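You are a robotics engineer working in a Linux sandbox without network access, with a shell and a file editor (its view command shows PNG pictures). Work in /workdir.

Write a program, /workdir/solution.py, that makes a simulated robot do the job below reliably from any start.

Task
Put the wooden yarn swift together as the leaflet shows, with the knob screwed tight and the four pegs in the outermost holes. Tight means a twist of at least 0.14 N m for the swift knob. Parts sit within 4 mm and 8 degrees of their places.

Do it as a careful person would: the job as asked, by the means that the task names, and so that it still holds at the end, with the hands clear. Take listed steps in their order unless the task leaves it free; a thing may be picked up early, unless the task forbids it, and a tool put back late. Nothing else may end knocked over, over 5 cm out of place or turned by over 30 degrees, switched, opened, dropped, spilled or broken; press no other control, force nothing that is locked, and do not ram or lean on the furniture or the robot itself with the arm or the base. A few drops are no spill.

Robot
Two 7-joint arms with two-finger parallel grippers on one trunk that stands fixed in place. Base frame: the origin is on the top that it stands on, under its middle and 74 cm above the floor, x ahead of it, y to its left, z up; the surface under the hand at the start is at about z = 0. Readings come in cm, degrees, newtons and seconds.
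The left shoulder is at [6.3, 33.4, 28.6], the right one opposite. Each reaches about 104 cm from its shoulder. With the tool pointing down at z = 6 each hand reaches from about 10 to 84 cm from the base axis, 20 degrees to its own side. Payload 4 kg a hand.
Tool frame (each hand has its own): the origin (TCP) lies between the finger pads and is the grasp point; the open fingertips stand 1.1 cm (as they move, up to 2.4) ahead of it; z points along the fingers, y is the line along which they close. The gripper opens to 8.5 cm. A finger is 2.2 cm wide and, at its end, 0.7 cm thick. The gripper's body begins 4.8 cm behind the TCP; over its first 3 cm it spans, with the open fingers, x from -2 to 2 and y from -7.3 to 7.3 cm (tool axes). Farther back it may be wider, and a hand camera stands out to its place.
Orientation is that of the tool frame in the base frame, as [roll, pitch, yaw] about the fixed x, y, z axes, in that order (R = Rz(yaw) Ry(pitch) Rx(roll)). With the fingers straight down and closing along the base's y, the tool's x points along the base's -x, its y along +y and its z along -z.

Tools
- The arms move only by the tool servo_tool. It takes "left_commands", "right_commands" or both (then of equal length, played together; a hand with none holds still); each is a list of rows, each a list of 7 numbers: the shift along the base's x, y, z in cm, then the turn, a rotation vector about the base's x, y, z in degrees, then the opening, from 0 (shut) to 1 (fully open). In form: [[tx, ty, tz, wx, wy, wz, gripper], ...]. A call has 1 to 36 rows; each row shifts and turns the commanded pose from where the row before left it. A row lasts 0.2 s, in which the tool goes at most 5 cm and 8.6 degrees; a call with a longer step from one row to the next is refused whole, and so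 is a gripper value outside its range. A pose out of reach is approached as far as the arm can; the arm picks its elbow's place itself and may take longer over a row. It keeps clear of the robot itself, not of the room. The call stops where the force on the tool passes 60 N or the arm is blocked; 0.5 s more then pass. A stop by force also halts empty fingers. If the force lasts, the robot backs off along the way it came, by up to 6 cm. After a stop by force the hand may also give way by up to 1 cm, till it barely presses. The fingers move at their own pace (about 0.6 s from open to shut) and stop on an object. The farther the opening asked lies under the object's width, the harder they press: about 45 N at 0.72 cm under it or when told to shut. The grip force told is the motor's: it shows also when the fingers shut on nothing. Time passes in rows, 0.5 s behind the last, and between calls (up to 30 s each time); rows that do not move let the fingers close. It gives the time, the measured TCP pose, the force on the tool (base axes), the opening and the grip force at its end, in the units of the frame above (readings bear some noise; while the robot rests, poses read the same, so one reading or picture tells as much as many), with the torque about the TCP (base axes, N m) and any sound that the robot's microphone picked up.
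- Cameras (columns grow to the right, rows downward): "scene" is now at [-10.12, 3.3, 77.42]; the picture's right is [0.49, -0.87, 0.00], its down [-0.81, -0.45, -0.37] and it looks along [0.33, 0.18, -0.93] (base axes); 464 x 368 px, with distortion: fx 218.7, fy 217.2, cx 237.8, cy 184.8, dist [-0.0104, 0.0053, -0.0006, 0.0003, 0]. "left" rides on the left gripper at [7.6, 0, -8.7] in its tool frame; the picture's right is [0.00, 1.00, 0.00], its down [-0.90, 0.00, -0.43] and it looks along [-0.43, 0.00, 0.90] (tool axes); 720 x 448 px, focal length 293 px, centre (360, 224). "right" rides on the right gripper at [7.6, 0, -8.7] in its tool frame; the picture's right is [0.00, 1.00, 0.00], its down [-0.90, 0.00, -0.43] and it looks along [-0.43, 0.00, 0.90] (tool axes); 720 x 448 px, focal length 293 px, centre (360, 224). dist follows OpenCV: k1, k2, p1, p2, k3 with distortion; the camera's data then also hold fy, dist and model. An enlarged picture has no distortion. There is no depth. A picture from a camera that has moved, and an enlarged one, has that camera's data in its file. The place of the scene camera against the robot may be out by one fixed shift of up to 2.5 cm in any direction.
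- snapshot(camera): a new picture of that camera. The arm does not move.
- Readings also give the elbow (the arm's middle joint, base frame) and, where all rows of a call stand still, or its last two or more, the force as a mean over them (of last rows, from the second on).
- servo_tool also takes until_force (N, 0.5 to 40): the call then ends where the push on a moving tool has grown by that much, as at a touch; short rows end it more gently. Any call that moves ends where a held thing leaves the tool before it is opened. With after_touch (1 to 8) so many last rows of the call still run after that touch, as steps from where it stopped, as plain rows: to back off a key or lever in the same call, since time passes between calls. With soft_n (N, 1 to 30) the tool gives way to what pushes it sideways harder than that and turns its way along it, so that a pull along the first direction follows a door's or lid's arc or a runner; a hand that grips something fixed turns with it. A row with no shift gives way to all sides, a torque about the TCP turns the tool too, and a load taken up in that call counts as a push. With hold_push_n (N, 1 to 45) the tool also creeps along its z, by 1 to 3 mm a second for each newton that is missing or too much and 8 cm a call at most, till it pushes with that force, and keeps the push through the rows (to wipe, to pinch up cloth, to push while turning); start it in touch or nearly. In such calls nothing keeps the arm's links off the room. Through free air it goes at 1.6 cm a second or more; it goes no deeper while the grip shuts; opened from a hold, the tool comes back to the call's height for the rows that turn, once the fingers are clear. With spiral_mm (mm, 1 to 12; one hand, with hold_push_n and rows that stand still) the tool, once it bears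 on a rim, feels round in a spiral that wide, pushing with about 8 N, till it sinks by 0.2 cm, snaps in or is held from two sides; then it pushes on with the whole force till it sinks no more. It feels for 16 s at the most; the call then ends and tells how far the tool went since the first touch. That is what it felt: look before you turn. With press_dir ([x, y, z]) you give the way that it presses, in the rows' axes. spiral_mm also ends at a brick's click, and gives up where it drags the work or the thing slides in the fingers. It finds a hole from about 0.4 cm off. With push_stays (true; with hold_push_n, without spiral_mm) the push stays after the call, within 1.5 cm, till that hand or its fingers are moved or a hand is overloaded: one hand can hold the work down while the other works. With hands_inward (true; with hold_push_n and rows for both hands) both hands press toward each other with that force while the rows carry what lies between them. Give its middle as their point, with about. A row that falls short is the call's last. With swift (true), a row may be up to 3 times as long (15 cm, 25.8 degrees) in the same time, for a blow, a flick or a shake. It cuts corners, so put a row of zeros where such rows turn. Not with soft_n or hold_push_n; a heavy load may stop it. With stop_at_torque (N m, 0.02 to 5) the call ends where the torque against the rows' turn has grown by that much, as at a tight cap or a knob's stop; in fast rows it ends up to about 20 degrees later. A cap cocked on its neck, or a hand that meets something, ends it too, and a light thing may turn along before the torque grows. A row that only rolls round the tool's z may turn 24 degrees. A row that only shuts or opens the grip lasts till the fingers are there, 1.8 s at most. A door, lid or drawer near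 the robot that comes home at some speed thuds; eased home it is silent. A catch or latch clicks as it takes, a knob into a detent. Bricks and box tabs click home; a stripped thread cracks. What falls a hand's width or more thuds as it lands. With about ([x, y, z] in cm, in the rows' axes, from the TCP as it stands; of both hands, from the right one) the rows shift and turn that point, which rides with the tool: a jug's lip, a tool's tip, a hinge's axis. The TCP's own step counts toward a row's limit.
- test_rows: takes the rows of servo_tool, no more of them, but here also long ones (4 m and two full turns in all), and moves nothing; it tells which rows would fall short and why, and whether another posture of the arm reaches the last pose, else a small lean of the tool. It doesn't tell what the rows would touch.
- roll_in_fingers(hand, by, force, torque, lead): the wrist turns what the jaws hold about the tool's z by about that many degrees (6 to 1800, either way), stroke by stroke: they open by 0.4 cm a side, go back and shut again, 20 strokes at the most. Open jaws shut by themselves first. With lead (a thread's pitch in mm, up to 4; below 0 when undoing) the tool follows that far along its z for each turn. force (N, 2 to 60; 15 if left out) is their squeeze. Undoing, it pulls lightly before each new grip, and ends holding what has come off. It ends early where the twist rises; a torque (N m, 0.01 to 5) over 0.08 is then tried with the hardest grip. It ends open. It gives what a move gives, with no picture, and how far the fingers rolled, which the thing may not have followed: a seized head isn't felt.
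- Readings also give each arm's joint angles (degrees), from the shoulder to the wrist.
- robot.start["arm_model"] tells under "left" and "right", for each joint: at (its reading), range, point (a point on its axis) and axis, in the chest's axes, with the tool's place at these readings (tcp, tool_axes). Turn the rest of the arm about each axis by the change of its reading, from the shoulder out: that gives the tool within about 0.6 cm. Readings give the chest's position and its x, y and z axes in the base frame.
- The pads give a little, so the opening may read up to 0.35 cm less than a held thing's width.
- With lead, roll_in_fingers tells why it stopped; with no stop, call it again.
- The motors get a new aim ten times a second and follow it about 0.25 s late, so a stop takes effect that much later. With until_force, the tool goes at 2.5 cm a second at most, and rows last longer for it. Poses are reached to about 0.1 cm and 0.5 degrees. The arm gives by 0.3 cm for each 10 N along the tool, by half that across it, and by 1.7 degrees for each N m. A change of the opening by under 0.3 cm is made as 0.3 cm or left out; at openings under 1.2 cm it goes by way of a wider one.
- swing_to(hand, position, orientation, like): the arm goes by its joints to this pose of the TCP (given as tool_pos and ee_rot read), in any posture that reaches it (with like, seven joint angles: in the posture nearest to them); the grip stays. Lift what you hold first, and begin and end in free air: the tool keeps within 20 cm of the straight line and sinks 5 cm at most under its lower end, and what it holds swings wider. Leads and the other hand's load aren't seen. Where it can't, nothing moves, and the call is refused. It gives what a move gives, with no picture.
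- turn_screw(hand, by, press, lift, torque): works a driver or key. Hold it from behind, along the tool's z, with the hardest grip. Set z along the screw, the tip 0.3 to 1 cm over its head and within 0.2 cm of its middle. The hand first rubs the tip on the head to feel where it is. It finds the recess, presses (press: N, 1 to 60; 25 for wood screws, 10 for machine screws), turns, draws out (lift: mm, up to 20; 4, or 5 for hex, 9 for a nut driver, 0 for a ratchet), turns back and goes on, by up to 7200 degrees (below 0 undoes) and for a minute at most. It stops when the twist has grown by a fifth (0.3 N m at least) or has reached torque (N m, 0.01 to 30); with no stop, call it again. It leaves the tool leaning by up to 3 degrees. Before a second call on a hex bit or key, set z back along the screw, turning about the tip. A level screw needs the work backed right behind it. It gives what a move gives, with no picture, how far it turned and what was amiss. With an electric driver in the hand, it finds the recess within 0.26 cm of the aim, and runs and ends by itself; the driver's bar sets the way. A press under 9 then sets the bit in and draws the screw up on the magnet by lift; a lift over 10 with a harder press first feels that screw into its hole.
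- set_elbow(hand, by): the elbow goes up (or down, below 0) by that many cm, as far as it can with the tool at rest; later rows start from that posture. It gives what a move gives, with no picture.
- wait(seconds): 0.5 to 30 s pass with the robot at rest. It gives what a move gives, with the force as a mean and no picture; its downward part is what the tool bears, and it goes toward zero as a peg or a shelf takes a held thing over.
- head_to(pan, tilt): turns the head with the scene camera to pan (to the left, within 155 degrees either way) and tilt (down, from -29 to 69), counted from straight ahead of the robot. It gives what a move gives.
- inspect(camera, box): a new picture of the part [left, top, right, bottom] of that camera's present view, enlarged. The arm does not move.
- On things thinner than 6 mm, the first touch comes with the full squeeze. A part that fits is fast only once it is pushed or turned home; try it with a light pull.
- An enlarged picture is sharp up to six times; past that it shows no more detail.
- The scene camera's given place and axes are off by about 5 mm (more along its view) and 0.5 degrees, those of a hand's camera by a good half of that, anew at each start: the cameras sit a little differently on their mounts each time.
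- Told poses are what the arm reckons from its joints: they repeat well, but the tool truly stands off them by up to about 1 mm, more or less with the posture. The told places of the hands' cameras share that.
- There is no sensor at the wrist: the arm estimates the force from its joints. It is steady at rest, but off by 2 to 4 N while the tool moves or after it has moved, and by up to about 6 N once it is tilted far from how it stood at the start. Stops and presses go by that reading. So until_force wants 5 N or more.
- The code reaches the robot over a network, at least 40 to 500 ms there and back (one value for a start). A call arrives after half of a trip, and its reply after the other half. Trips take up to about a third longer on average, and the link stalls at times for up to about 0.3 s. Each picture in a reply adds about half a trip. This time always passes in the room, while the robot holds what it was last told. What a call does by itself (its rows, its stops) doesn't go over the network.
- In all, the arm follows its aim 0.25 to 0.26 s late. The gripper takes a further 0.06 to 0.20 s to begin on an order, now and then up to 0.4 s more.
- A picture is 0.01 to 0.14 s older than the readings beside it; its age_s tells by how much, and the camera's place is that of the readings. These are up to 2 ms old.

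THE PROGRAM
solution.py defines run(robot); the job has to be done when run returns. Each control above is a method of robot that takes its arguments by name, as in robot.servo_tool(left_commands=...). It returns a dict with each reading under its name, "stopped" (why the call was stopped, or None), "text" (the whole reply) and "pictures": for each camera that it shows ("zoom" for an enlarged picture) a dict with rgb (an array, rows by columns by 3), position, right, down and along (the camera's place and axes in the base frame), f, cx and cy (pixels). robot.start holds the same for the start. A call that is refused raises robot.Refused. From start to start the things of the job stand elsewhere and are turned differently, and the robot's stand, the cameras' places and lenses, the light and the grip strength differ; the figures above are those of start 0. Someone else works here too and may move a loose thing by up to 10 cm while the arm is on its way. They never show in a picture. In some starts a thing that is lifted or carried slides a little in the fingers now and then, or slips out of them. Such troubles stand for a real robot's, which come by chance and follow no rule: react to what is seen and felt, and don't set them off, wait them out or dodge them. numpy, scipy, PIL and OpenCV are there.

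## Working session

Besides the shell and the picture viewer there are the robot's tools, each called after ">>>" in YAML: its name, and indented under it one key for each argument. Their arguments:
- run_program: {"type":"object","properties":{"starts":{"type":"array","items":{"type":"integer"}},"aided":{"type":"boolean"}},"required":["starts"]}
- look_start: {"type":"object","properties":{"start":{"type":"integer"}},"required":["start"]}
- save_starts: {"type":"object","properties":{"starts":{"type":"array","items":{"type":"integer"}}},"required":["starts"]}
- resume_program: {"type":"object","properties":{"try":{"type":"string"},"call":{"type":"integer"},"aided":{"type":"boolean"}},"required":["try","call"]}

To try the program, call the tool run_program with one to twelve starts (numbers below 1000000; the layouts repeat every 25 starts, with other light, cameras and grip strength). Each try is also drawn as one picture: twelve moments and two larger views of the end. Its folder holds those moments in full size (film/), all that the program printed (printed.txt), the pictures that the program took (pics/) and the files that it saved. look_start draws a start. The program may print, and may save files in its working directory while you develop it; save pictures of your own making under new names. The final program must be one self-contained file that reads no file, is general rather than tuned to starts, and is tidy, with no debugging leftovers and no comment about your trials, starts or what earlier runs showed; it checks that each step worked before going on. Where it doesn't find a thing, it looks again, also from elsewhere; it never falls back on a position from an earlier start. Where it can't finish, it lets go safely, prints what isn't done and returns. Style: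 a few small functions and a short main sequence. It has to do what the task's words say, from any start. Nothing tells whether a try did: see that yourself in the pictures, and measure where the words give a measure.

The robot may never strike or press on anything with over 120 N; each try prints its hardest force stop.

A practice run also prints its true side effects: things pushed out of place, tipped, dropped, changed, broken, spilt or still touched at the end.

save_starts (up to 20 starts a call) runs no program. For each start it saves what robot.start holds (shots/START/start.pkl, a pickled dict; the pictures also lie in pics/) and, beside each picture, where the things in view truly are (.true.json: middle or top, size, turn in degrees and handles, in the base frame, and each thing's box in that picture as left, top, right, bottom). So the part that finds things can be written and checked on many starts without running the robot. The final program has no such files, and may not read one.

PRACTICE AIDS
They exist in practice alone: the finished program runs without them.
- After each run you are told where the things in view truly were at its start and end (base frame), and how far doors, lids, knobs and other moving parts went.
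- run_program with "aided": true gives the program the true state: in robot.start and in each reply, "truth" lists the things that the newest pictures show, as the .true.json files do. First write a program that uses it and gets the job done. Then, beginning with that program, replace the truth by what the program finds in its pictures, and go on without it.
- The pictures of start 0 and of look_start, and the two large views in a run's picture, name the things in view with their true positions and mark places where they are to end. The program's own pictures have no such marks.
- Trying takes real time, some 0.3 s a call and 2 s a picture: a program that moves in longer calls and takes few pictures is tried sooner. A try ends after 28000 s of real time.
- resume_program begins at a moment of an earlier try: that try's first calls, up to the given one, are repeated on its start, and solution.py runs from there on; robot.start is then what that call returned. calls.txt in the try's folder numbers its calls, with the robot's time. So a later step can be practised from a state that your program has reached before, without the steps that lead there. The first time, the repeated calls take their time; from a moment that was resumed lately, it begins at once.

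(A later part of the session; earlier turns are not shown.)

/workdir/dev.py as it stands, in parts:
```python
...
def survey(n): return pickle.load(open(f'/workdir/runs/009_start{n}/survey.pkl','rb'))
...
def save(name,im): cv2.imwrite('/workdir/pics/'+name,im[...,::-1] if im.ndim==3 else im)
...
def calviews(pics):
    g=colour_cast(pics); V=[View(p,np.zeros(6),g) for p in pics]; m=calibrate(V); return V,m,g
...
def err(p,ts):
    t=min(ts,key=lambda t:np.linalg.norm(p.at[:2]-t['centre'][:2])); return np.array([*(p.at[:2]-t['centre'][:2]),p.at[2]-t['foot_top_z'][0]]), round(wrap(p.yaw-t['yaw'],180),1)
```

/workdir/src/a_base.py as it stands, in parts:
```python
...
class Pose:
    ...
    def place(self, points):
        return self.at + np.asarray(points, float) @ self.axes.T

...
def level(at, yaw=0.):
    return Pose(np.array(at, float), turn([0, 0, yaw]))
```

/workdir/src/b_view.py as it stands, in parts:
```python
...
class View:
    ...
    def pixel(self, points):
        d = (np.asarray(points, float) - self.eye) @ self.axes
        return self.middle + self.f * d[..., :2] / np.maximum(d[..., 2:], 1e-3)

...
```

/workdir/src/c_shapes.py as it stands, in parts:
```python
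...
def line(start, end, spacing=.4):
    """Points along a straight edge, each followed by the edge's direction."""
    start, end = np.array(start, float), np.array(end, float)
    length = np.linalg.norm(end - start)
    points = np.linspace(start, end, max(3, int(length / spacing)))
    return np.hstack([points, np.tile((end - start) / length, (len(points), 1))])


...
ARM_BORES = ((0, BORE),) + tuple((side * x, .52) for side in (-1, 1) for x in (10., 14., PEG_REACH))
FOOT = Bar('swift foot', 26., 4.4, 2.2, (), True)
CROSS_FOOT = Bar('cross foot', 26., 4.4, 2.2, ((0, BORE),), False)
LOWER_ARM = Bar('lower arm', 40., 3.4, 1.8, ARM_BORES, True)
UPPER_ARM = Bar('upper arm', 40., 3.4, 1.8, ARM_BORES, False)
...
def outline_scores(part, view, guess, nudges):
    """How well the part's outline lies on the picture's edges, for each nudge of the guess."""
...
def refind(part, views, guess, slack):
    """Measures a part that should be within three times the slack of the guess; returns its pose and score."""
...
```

```bash
cd /workdir && grep -v "^      [.(]" runs/024_start12/log.txt
```

```text
arrive [-0.3  0.7  0.5] [-0.27 -0.27 -0.2 ] tip [0.1 0.3]
still [-0.5  0.6  0.5] [-0.13 -0.28 -0.22] tip [-0.1  0.4]
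still [-0.5  0.6  0.5] [-0.13 -0.28 -0.22] tip [-0.1  0.4]
still [-0.4  0.6  0.5] [-0.13 -0.28 -0.22] tip [-0.   0.4]
[0, 0, -1] [-0.4  0.4  0.1] [-0.13 -0.28 -0.22] tip [-0.   0.2]
[0, 0, -1] [-0.4  0.3  0. ] [-0.13 -0.28 -0.22] tip [-0.   0.1]
[0, 0, -1] [-0.6 -0.1  0.4] [-0.21 -0.2  -0.22] tip [-0.3 -0.4]
[0.1, 0, 0] [-0.8  0.3  0.1] [-0.21 -0.2  -0.22] tip [-0.5  0. ]
[0.1, 0, 0] [-0.3 -0.3  0.1] [-0.13 -0.28 -0.22] tip [ 0.1 -0.5]
[0.1, 0, 0] [-0.6  0.3  0. ] [-0.13 -0.28 -0.22] tip [-0.2  0.1]
[0.1, 0, 0] [-0.8  0.7  0. ] [-0.13 -0.28 -0.22] tip [-0.4  0.5]
[-0.1, 0, 0] [-0.7  0.   0. ] [-0.13 -0.28 -0.22] tip [-0.3 -0.2]
[-0.1, 0, 0] [-0.6 -0.3 -0.2] [-0.13 -0.28 -0.22] tip [-0.2 -0.5]
[-0.1, 0, 0] [-0.2 -0.2  0. ] [-0.13 -0.28 -0.22] tip [ 0.2 -0.4]
[-0.1, 0, 0] [-0.6  0.3  0.1] [-0.13 -0.28 -0.22] tip [-0.2  0.1]
[0, 0.1, 0] [-0.2  0.4  0.2] [-0.21 -0.2  -0.22] tip [0.1 0.1]
[0, 0.1, 0] [-0.9  0.5  0.2] [-0.13 -0.28 -0.22] tip [-0.5  0.3]
[0, 0.1, 0] [-0.1  1.   0.2] [-0.13 -0.28 -0.22] tip [0.3 0.8]
[0, 0.1, 0] [-0.1 -0.2 -0.1] [-0.13 -0.28 -0.22] tip [ 0.3 -0.4]
[0, -0.1, 0] [-0.1  0.8  0. ] [-0.13 -0.28 -0.22] tip [0.3 0.6]
[0, -0.1, 0] [-0.7  0.3 -0.1] [-0.13 -0.28 -0.22] tip [-0.3  0.1]
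[0, -0.1, 0] [-0.1  0.3 -0.2] [-0.13 -0.28 -0.22] tip [0.3 0.1]
[0, -0.1, 0] [-0.6  0.   0.1] [-0.13 -0.28 -0.22] tip [-0.2 -0.2]
[0, 0, -0.3] [-0.6  0.2 -0.3] [-0.13 -0.28 -0.22] tip [-0.2  0. ]
[0, 0, -0.3] [-0.5  0.3  0. ] [-0.21 -0.2  -0.22] tip [-0.2  0. ]
[0, 0, -0.3] [-0.8  0.3 -0.2] [-0.21 -0.2  -0.22] tip [-0.5  0. ]
[0, 0, -0.3] [-0.6  0.2 -0.3] [-0.13 -0.28 -0.22] tip [-0.2  0. ]
[0, 0, 0.3] [-0.6  0.1 -0.4] [-0.13 -0.28 -0.22] tip [-0.2 -0.1]
[0, 0, 0.3] [-0.5  0.2 -0.3] [-0.13 -0.28 -0.22] tip [-0.1  0. ]
arrive [-1.   0.  -0.2] [-0.2  -0.34 -0.2 ] tip [-0.5 -0.3]
still [-0.7  0.3 -0.2] [-0.21 -0.2  -0.22] tip [-0.4  0. ]
still [-0.7  0.3 -0.1] [-0.13 -0.28 -0.22] tip [-0.3  0.1]
still [-0.7  0.3 -0.1] [-0.13 -0.28 -0.22] tip [-0.3  0.1]
[0, 0, -1] [-0.3 -0.3 -0.3] [-0.21 -0.2  -0.22] tip [-0.  -0.6]
[0, 0, -1] [-0.1  0.3 -0.2] [-0.21 -0.2  -0.22] tip [0.2 0. ]
[0, 0, -1] [0.1 0.5 0.2] [-0.21 -0.2  -0.22] tip [0.4 0.2]
[0.1, 0, 0] [0.4 0.  0.3] [-0.13 -0.28 -0.22] tip [ 0.8 -0.2]
[0.1, 0, 0] [-0.7  0.   0.2] [-0.13 -0.28 -0.22] tip [-0.3 -0.2]
[0.1, 0, 0] [-0.8  0.4  0.1] [-0.21 -0.2  -0.22] tip [-0.5  0.1]
[0.1, 0, 0] [-0.4  0.   0.2] [-0.13 -0.28 -0.22] tip [-0.  -0.2]
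[-0.1, 0, 0] [ 0.5 -0.1  0.2] [-0.13 -0.28 -0.22] tip [ 0.9 -0.3]
[-0.1, 0, 0] [0.2 0.4 0.1] [-0.13 -0.28 -0.22] tip [0.6 0.2]
[-0.1, 0, 0] [ 0.3 -0.1  0.2] [-0.13 -0.28 -0.22] tip [ 0.7 -0.3]
[-0.1, 0, 0] [-0.6  0.3 -0.2] [-0.13 -0.28 -0.22] tip [-0.2  0.1]
[0, 0.1, 0] [-0.2  0.2 -0.3] [-0.21 -0.2  -0.22] tip [ 0.1 -0.1]
[0, 0.1, 0] [-0.4  0.1  0. ] [-0.13 -0.28 -0.22] tip [-0.  -0.1]
[0, 0.1, 0] [ 0.1  0.2 -0.1] [-0.21 -0.2  -0.22] tip [ 0.4 -0.1]
[0, 0.1, 0] [-0.6  0.3  0. ] [-0.13 -0.28 -0.22] tip [-0.2  0.1]
[0, -0.1, 0] [-0.2  0.2 -0.3] [-0.13 -0.28 -0.22] tip [0.2 0. ]
[0, -0.1, 0] [ 0.3  0.4 -0.3] [-0.13 -0.28 -0.22] tip [0.7 0.2]
[0, -0.1, 0] [-0.1  0.1 -0.4] [-0.13 -0.28 -0.22] tip [ 0.3 -0.1]
[0, -0.1, 0] [ 0.2  0.  -0.4] [-0.13 -0.28 -0.22] tip [ 0.6 -0.2]
[0, 0, -0.3] [-0.2 -0.2 -0.7] [-0.21 -0.2  -0.22] tip [ 0.1 -0.5]
[0, 0, -0.3] [-0.2  0.1 -0.7] [-0.21 -0.2  -0.22] tip [ 0.1 -0.2]
[0, 0, -0.3] [-0.2  0.3 -0.7] [-0.21 -0.2  -0.22] tip [0.1 0. ]
[0, 0, -0.3] [-0.6  0.  -0.7] [-0.21 -0.2  -0.22] tip [-0.3 -0.3]
[0, 0, 0.3] [-0.1  0.2 -0.6] [-0.13 -0.28 -0.22] tip [0.3 0. ]
[0, 0, 0.3] [-0.1  0.5 -0.8] [-0.13 -0.28 -0.22] tip [0.3 0.3]
```

```bash
cd /workdir
cat > t8.py <<'E'
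from dev import *
s=survey(25); print(type(s), s.keys() if hasattr(s,'keys') else len(s))
E
python3 t8.py; cat t7.py | head -30
```

```text
<class 'dict'> dict_keys(['truth0', ('left', 0), ('left', 1), ('left', 2), ('left', 3), ('right', 0), ('right', 1), ('right', 2), ('right', 3), ('rack', 0), ('rack', 1), ('rack', 2)])
from dev import *
P=[];A=[]
for s in range(13):
    st=pickle.load(open(f'shots/{s}/start.pkl','rb'))
    for side in ('left','right'):
        T=Pose(np.array(st[side+'_tool_pos']),Rotation.from_euler('xyz',st[side+'_ee_rot'],degrees=True).as_matrix()); p=st['pictures'][side]
        P.append(T.local(p['position'])); A.append(T.axes.T@np.array(p['along']))
np.set_printoptions(precision=4)
print(np.mean(P,0),np.std(P,0),np.mean(A,0),np.std(A,0),np.degrees(np.arcsin(np.mean(A,0)[0])))
```

```bash
cd /workdir && cat > t8.py <<'E'
from dev import *
import time
note=lambda *a: None
@dataclass
class Notch:
    bar: Bar
    def __post_init__(s): s.height=s.bar.height; s.width=s.bar.width; s.colour='red'
    def edges(s,eye):
        b=s.width/2
        return np.vstack([line([x,.2-b,s.height],[x,b-.2,s.height],.15) for x in (-b,b)])
ims=[]
for n in range(25,33):
    s=survey(n); print(s['truth0'][0].keys() if n==25 else '', end='')
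    V,m,g=calviews([s['left',k][0] if isinstance(s['left',k],tuple) else s['left',k] for k in range(4)])
    out=[]
    for t in s['truth0']:
        part={'swift arm':LOWER_ARM if t['tilt']<90 else UPPER_ARM,'cross foot':CROSS_FOOT,'swift foot':FOOT}.get(t['name'])
        if not part: continue
        vs=V[:2] if part is not FOOT else V[2:]
        p,sc=refind(part,vs,level([*t['centre'][:2],t['foot_top_z'][0]],t['yaw']),[.3,.3,.05,.1,.1,1])
        out.append((part.name,round(sc,2),[round(float(outline_scores(Notch(part),v,p,np.zeros((1,6)))[0]),2) for v in vs],round(p.at[1])))
        if part is LOWER_ARM:
            c=np.int32(V[0].pixel(p.place([0,0,1.8]))); ims.append(cv2.resize(V[0].picture['rgb'][c[1]-40:c[1]+40,c[0]-80:c[0]+80],None,fx=2.2,fy=2.2,interpolation=cv2.INTER_CUBIC))
    print(n,out)
save('m.png',np.vstack([np.hstack(ims[:4]),np.hstack(ims[4:])]))
E
python3 t8.py | grep -v refind
```

```text
Traceback (most recent call last):
  File "/workdir/t8.py", line 13, in <module>
    s=survey(n); print(s['truth0'][0].keys() if n==25 else '', end='')
                       ~~~~~~~~~~~^^^
KeyError: 0
```

View /workdir/pics/m.png

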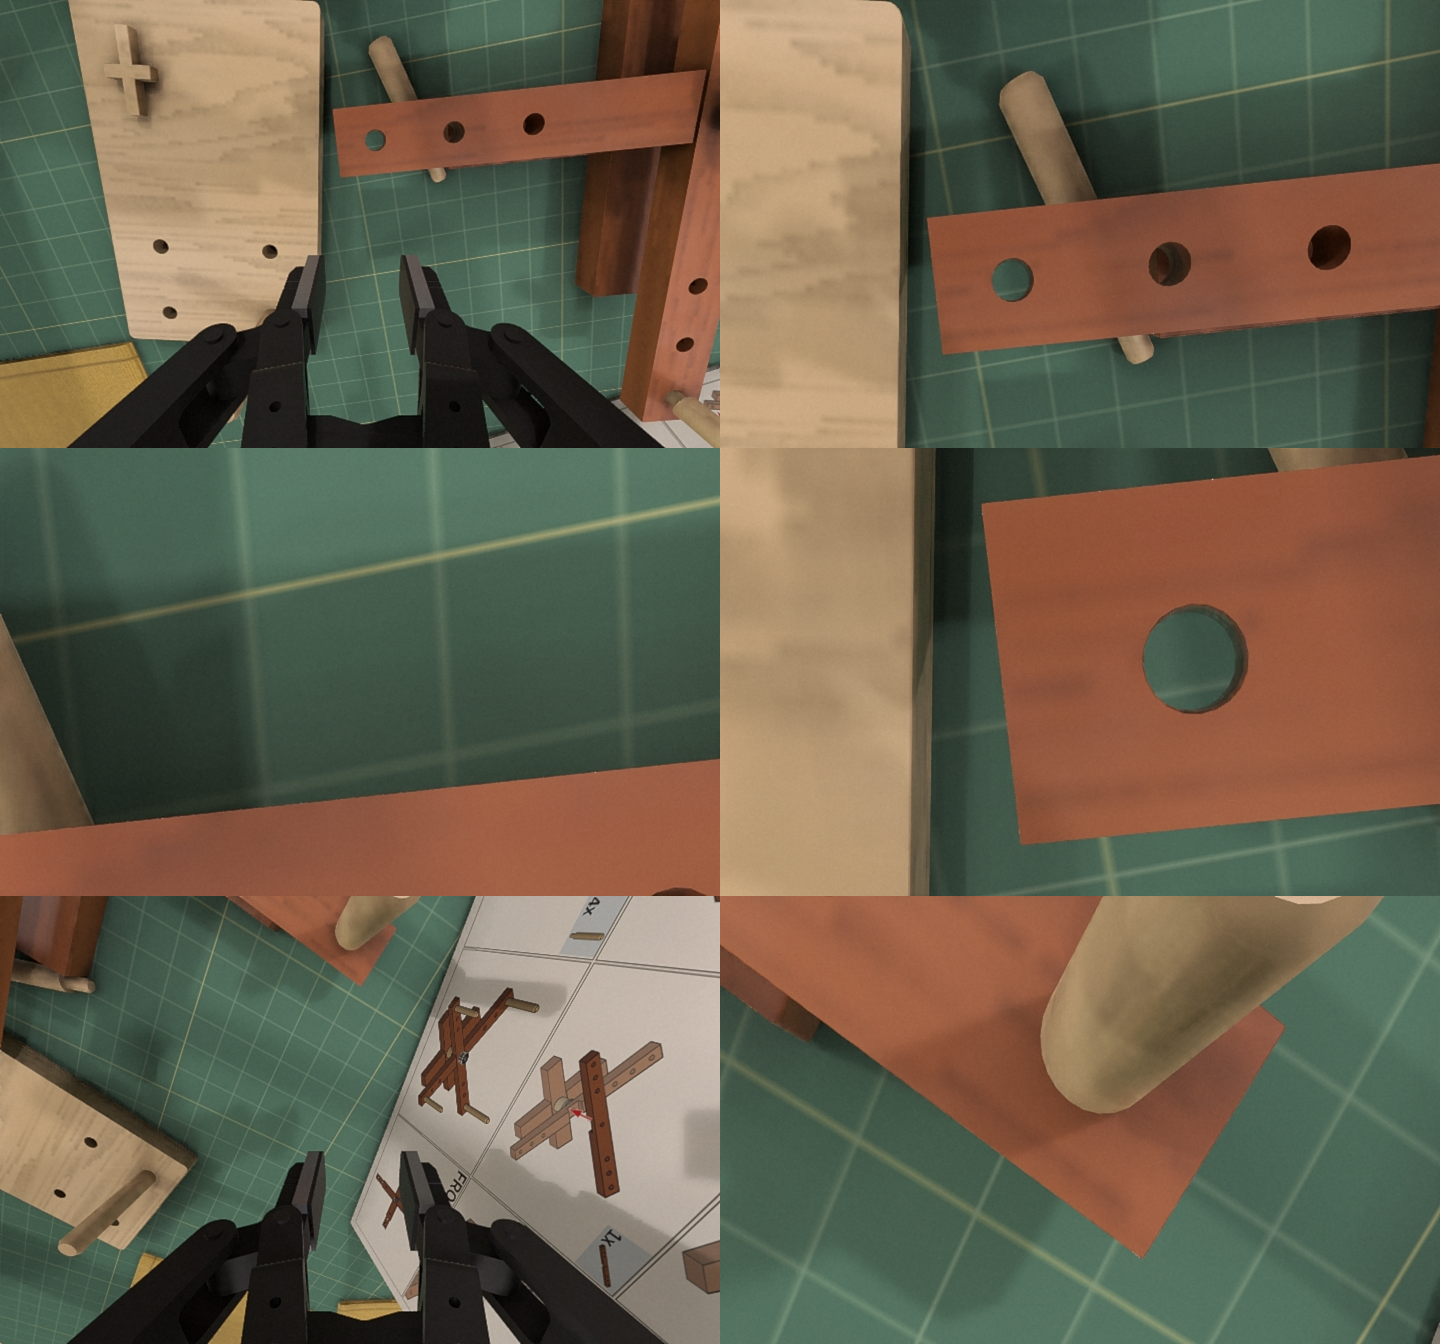

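```bash
cd /workdir && python3 -c "
from dev import *
s=survey(25); print(type(s['truth0']), str(s['truth0'])[:300]); print(type(s['left',0]), [type(x) for x in s['left',0]], str(s['left',0])[-500:] if 0 else ''); print(s['left',0].keys() if hasattr(s['left',0],'keys') else '')"
```

```text
<class 'dict'> {'yarn peg': [{'name': 'yarn peg', 'centre': [18.9, -12.4, 5.6], 'size': [1.6, 1.6, 10.1], 'yaw': -91.0, 'tilt': 0, 'foot_top_z': [0.5, 10.6]}, {'name': 'yarn peg', 'centre': [24.4, -12.5, 5.6], 'size': [1.6, 1.6, 10.1], 'yaw': -91.0, 'tilt': 0, 'foot_top_z': [0.5, 10.6]}, {'name': 'yarn peg', 'cent
<class 'tuple'> [<class 'dict'>, <class 'list'>] 
```

```bash
cd /workdir && sed -i "s/; print(s\['truth0'\].*//; s/for t in s\['truth0'\]:/for t in sum(s['truth0'].values(),[]):/" t8.py && python3 t8.py | grep -v refind
```

```text
25 [('swift foot', np.float64(0.84), [0.74, 0.75], 14), ('lower arm', np.float64(0.57), [0.68, 0.45], 53), ('upper arm', np.float64(0.63), [-0.39, -0.37], 60), ('cross foot', np.float64(0.69), [-0.2, -0.31], 46)]
26 []
27 [('lower arm', np.float64(0.79), [0.65, 0.64], 53), ('upper arm', np.float64(0.72), [-0.4, 0.14], 60), ('cross foot', np.float64(0.7), [-0.2, -0.42], 46), ('swift foot', np.float64(0.94), [0.58, 0.75], 17)]Traceback (most recent call last):
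  File "/workdir/t8.py", line 17, in <module>
    part={'swift arm':LOWER_ARM if t['tilt']<90 else UPPER_ARM,'cross foot':CROSS_FOOT,'swift foot':FOOT}.get(t['name'])
                                   ~^^^^^^^^
KeyError: 'tilt'
```

View /workdir/pics/m.png

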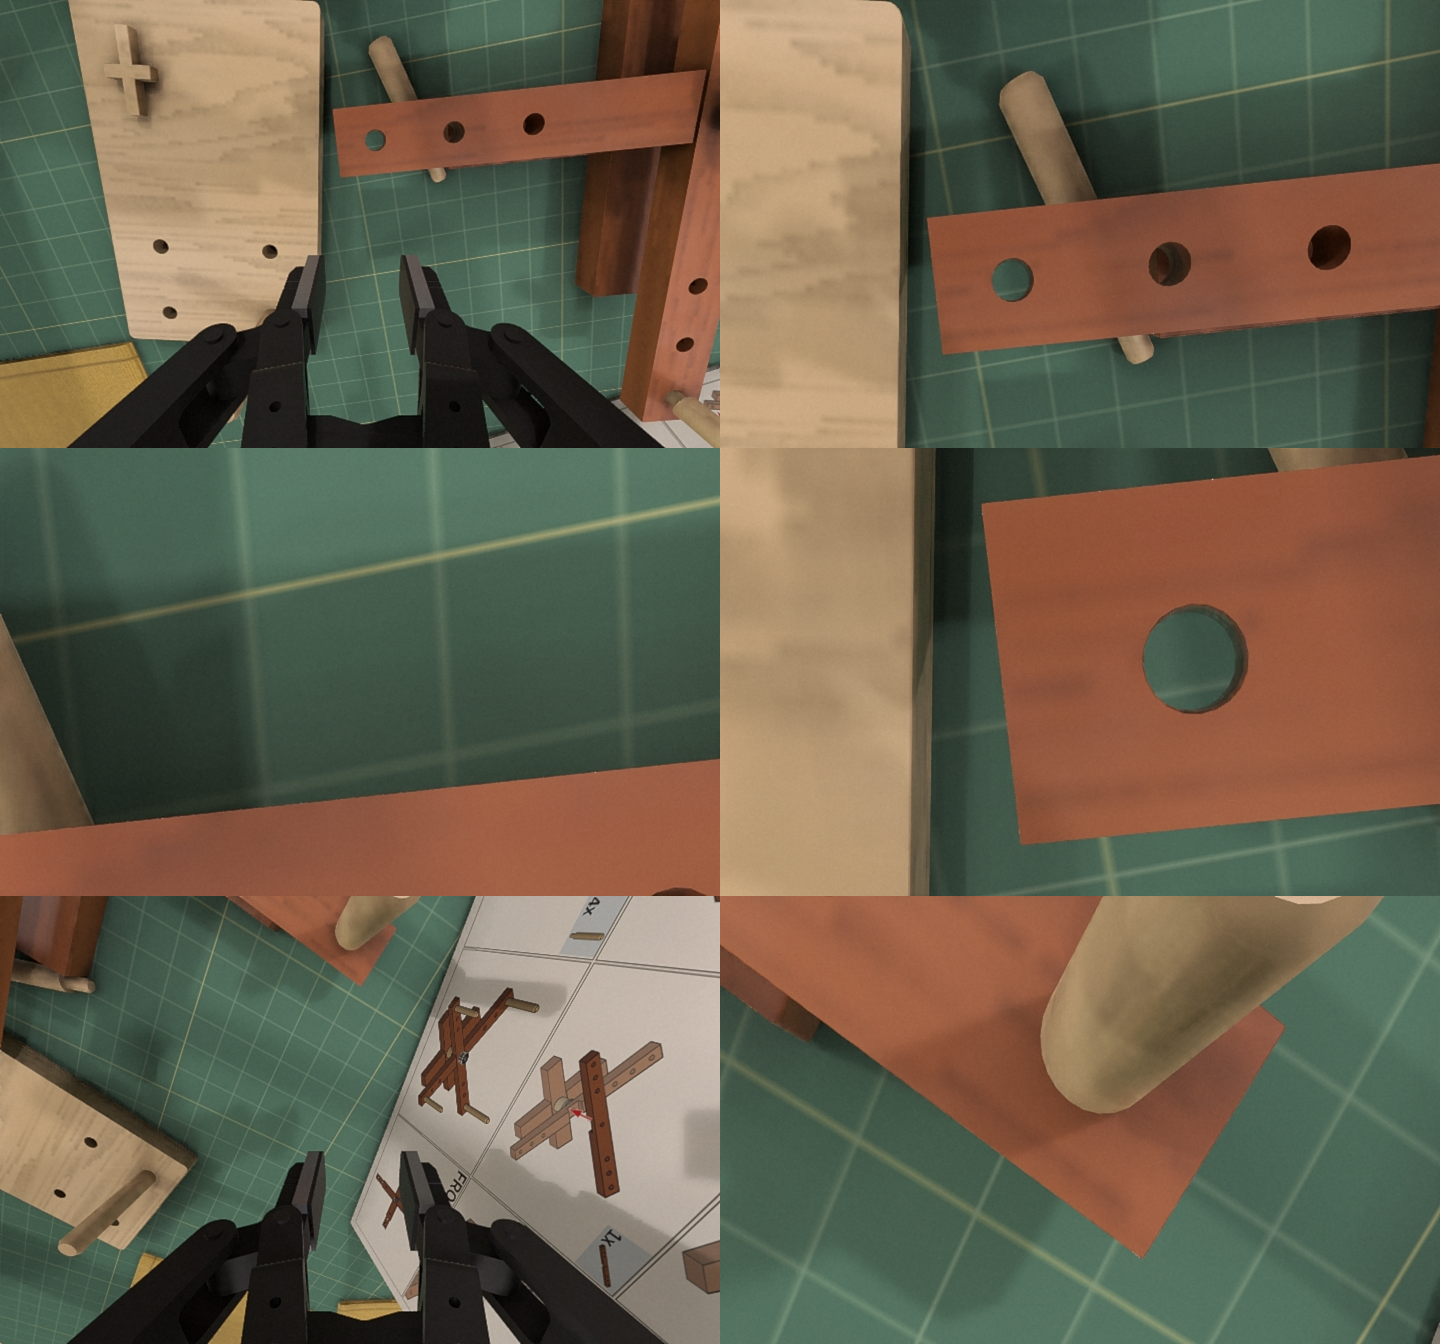

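```bash
cd /workdir && sed -i "s/t\['tilt'\]<90/t.get('tilt',0)<90/; s/round(sc,2)/round(float(sc),2)/; /^save/d" t8.py && python3 t8.py | grep -v refind
```

```text
25 [('swift foot', 0.84, [0.74, 0.75], 14), ('lower arm', 0.57, [0.68, 0.45], 53), ('upper arm', 0.63, [-0.39, -0.37], 60), ('cross foot', 0.69, [-0.2, -0.31], 46)]
26 []
27 [('lower arm', 0.79, [0.65, 0.64], 53), ('upper arm', 0.72, [-0.4, 0.14], 60), ('cross foot', 0.7, [-0.2, -0.42], 46), ('swift foot', 0.94, [0.58, 0.75], 17)]
28 [('swift foot', 0.89, [0.68, 0.62], 13), ('lower arm', 0.75, [0.71, 0.65], 53), ('upper arm', 0.64, [-0.38, -0.58], 59), ('cross foot', 0.75, [-0.3, -0.38], 46)]
29 [('swift foot', 0.9, [0.77, 0.8], 14), ('cross foot', 0.68, [-0.38, -0.33], 45), ('lower arm', 0.58, [0.68, 0.56], 52), ('upper arm', 0.51, [-0.36, -0.14], 58)]
30 [('swift foot', 0.89, [0.63, 0.73], 14), ('cross foot', 0.65, [-0.16, -0.38], 46), ('lower arm', 0.62, [0.73, 0.51], 53), ('upper arm', 0.5, [-0.41, -0.03], 60)]
31 [('swift foot', 0.89, [0.68, 0.79], 19), ('cross foot', 0.73, [-0.38, -0.36], 45), ('lower arm', 0.64, [0.64, 0.49], 52), ('upper arm', 0.52, [-0.39, -0.41], 58)]
32 [('cross foot', 0.63, [-0.33, -0.35], 42), ('lower arm', 0.59, [0.65, 0.52], 49), ('upper arm', 0.62, [-0.36, -0.4], 56), ('swift foot', 0.91, [0.72, 0.73], 15)]
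```

```bash
cd /workdir && cat > t8.py <<'E'
from dev import *
A=[]
for n in range(25,33):
    s=survey(n)
    for side in ('left','right'):
        for k in range(4): A.append(s[side,k][0]['rgb'])
A=np.array(A); m=np.uint8(np.percentile(A,50,axis=0))
P=np.array([(0,448),(0,425),(160,315),(205,300),(238,245),(275,245),(270,350),(262,395),(360,405)])
P=np.vstack([P,(P*[-1,1]+[720,0])[::-1]])
m=np.uint8(np.clip(m*1.6,0,255)); cv2.polylines(m,[np.int32(P)],True,(255,0,0),1)
save('a.png',cv2.resize(m[200:],None,fx=2,fy=2))
E
python3 t8.py
```

```text
(no output)
```

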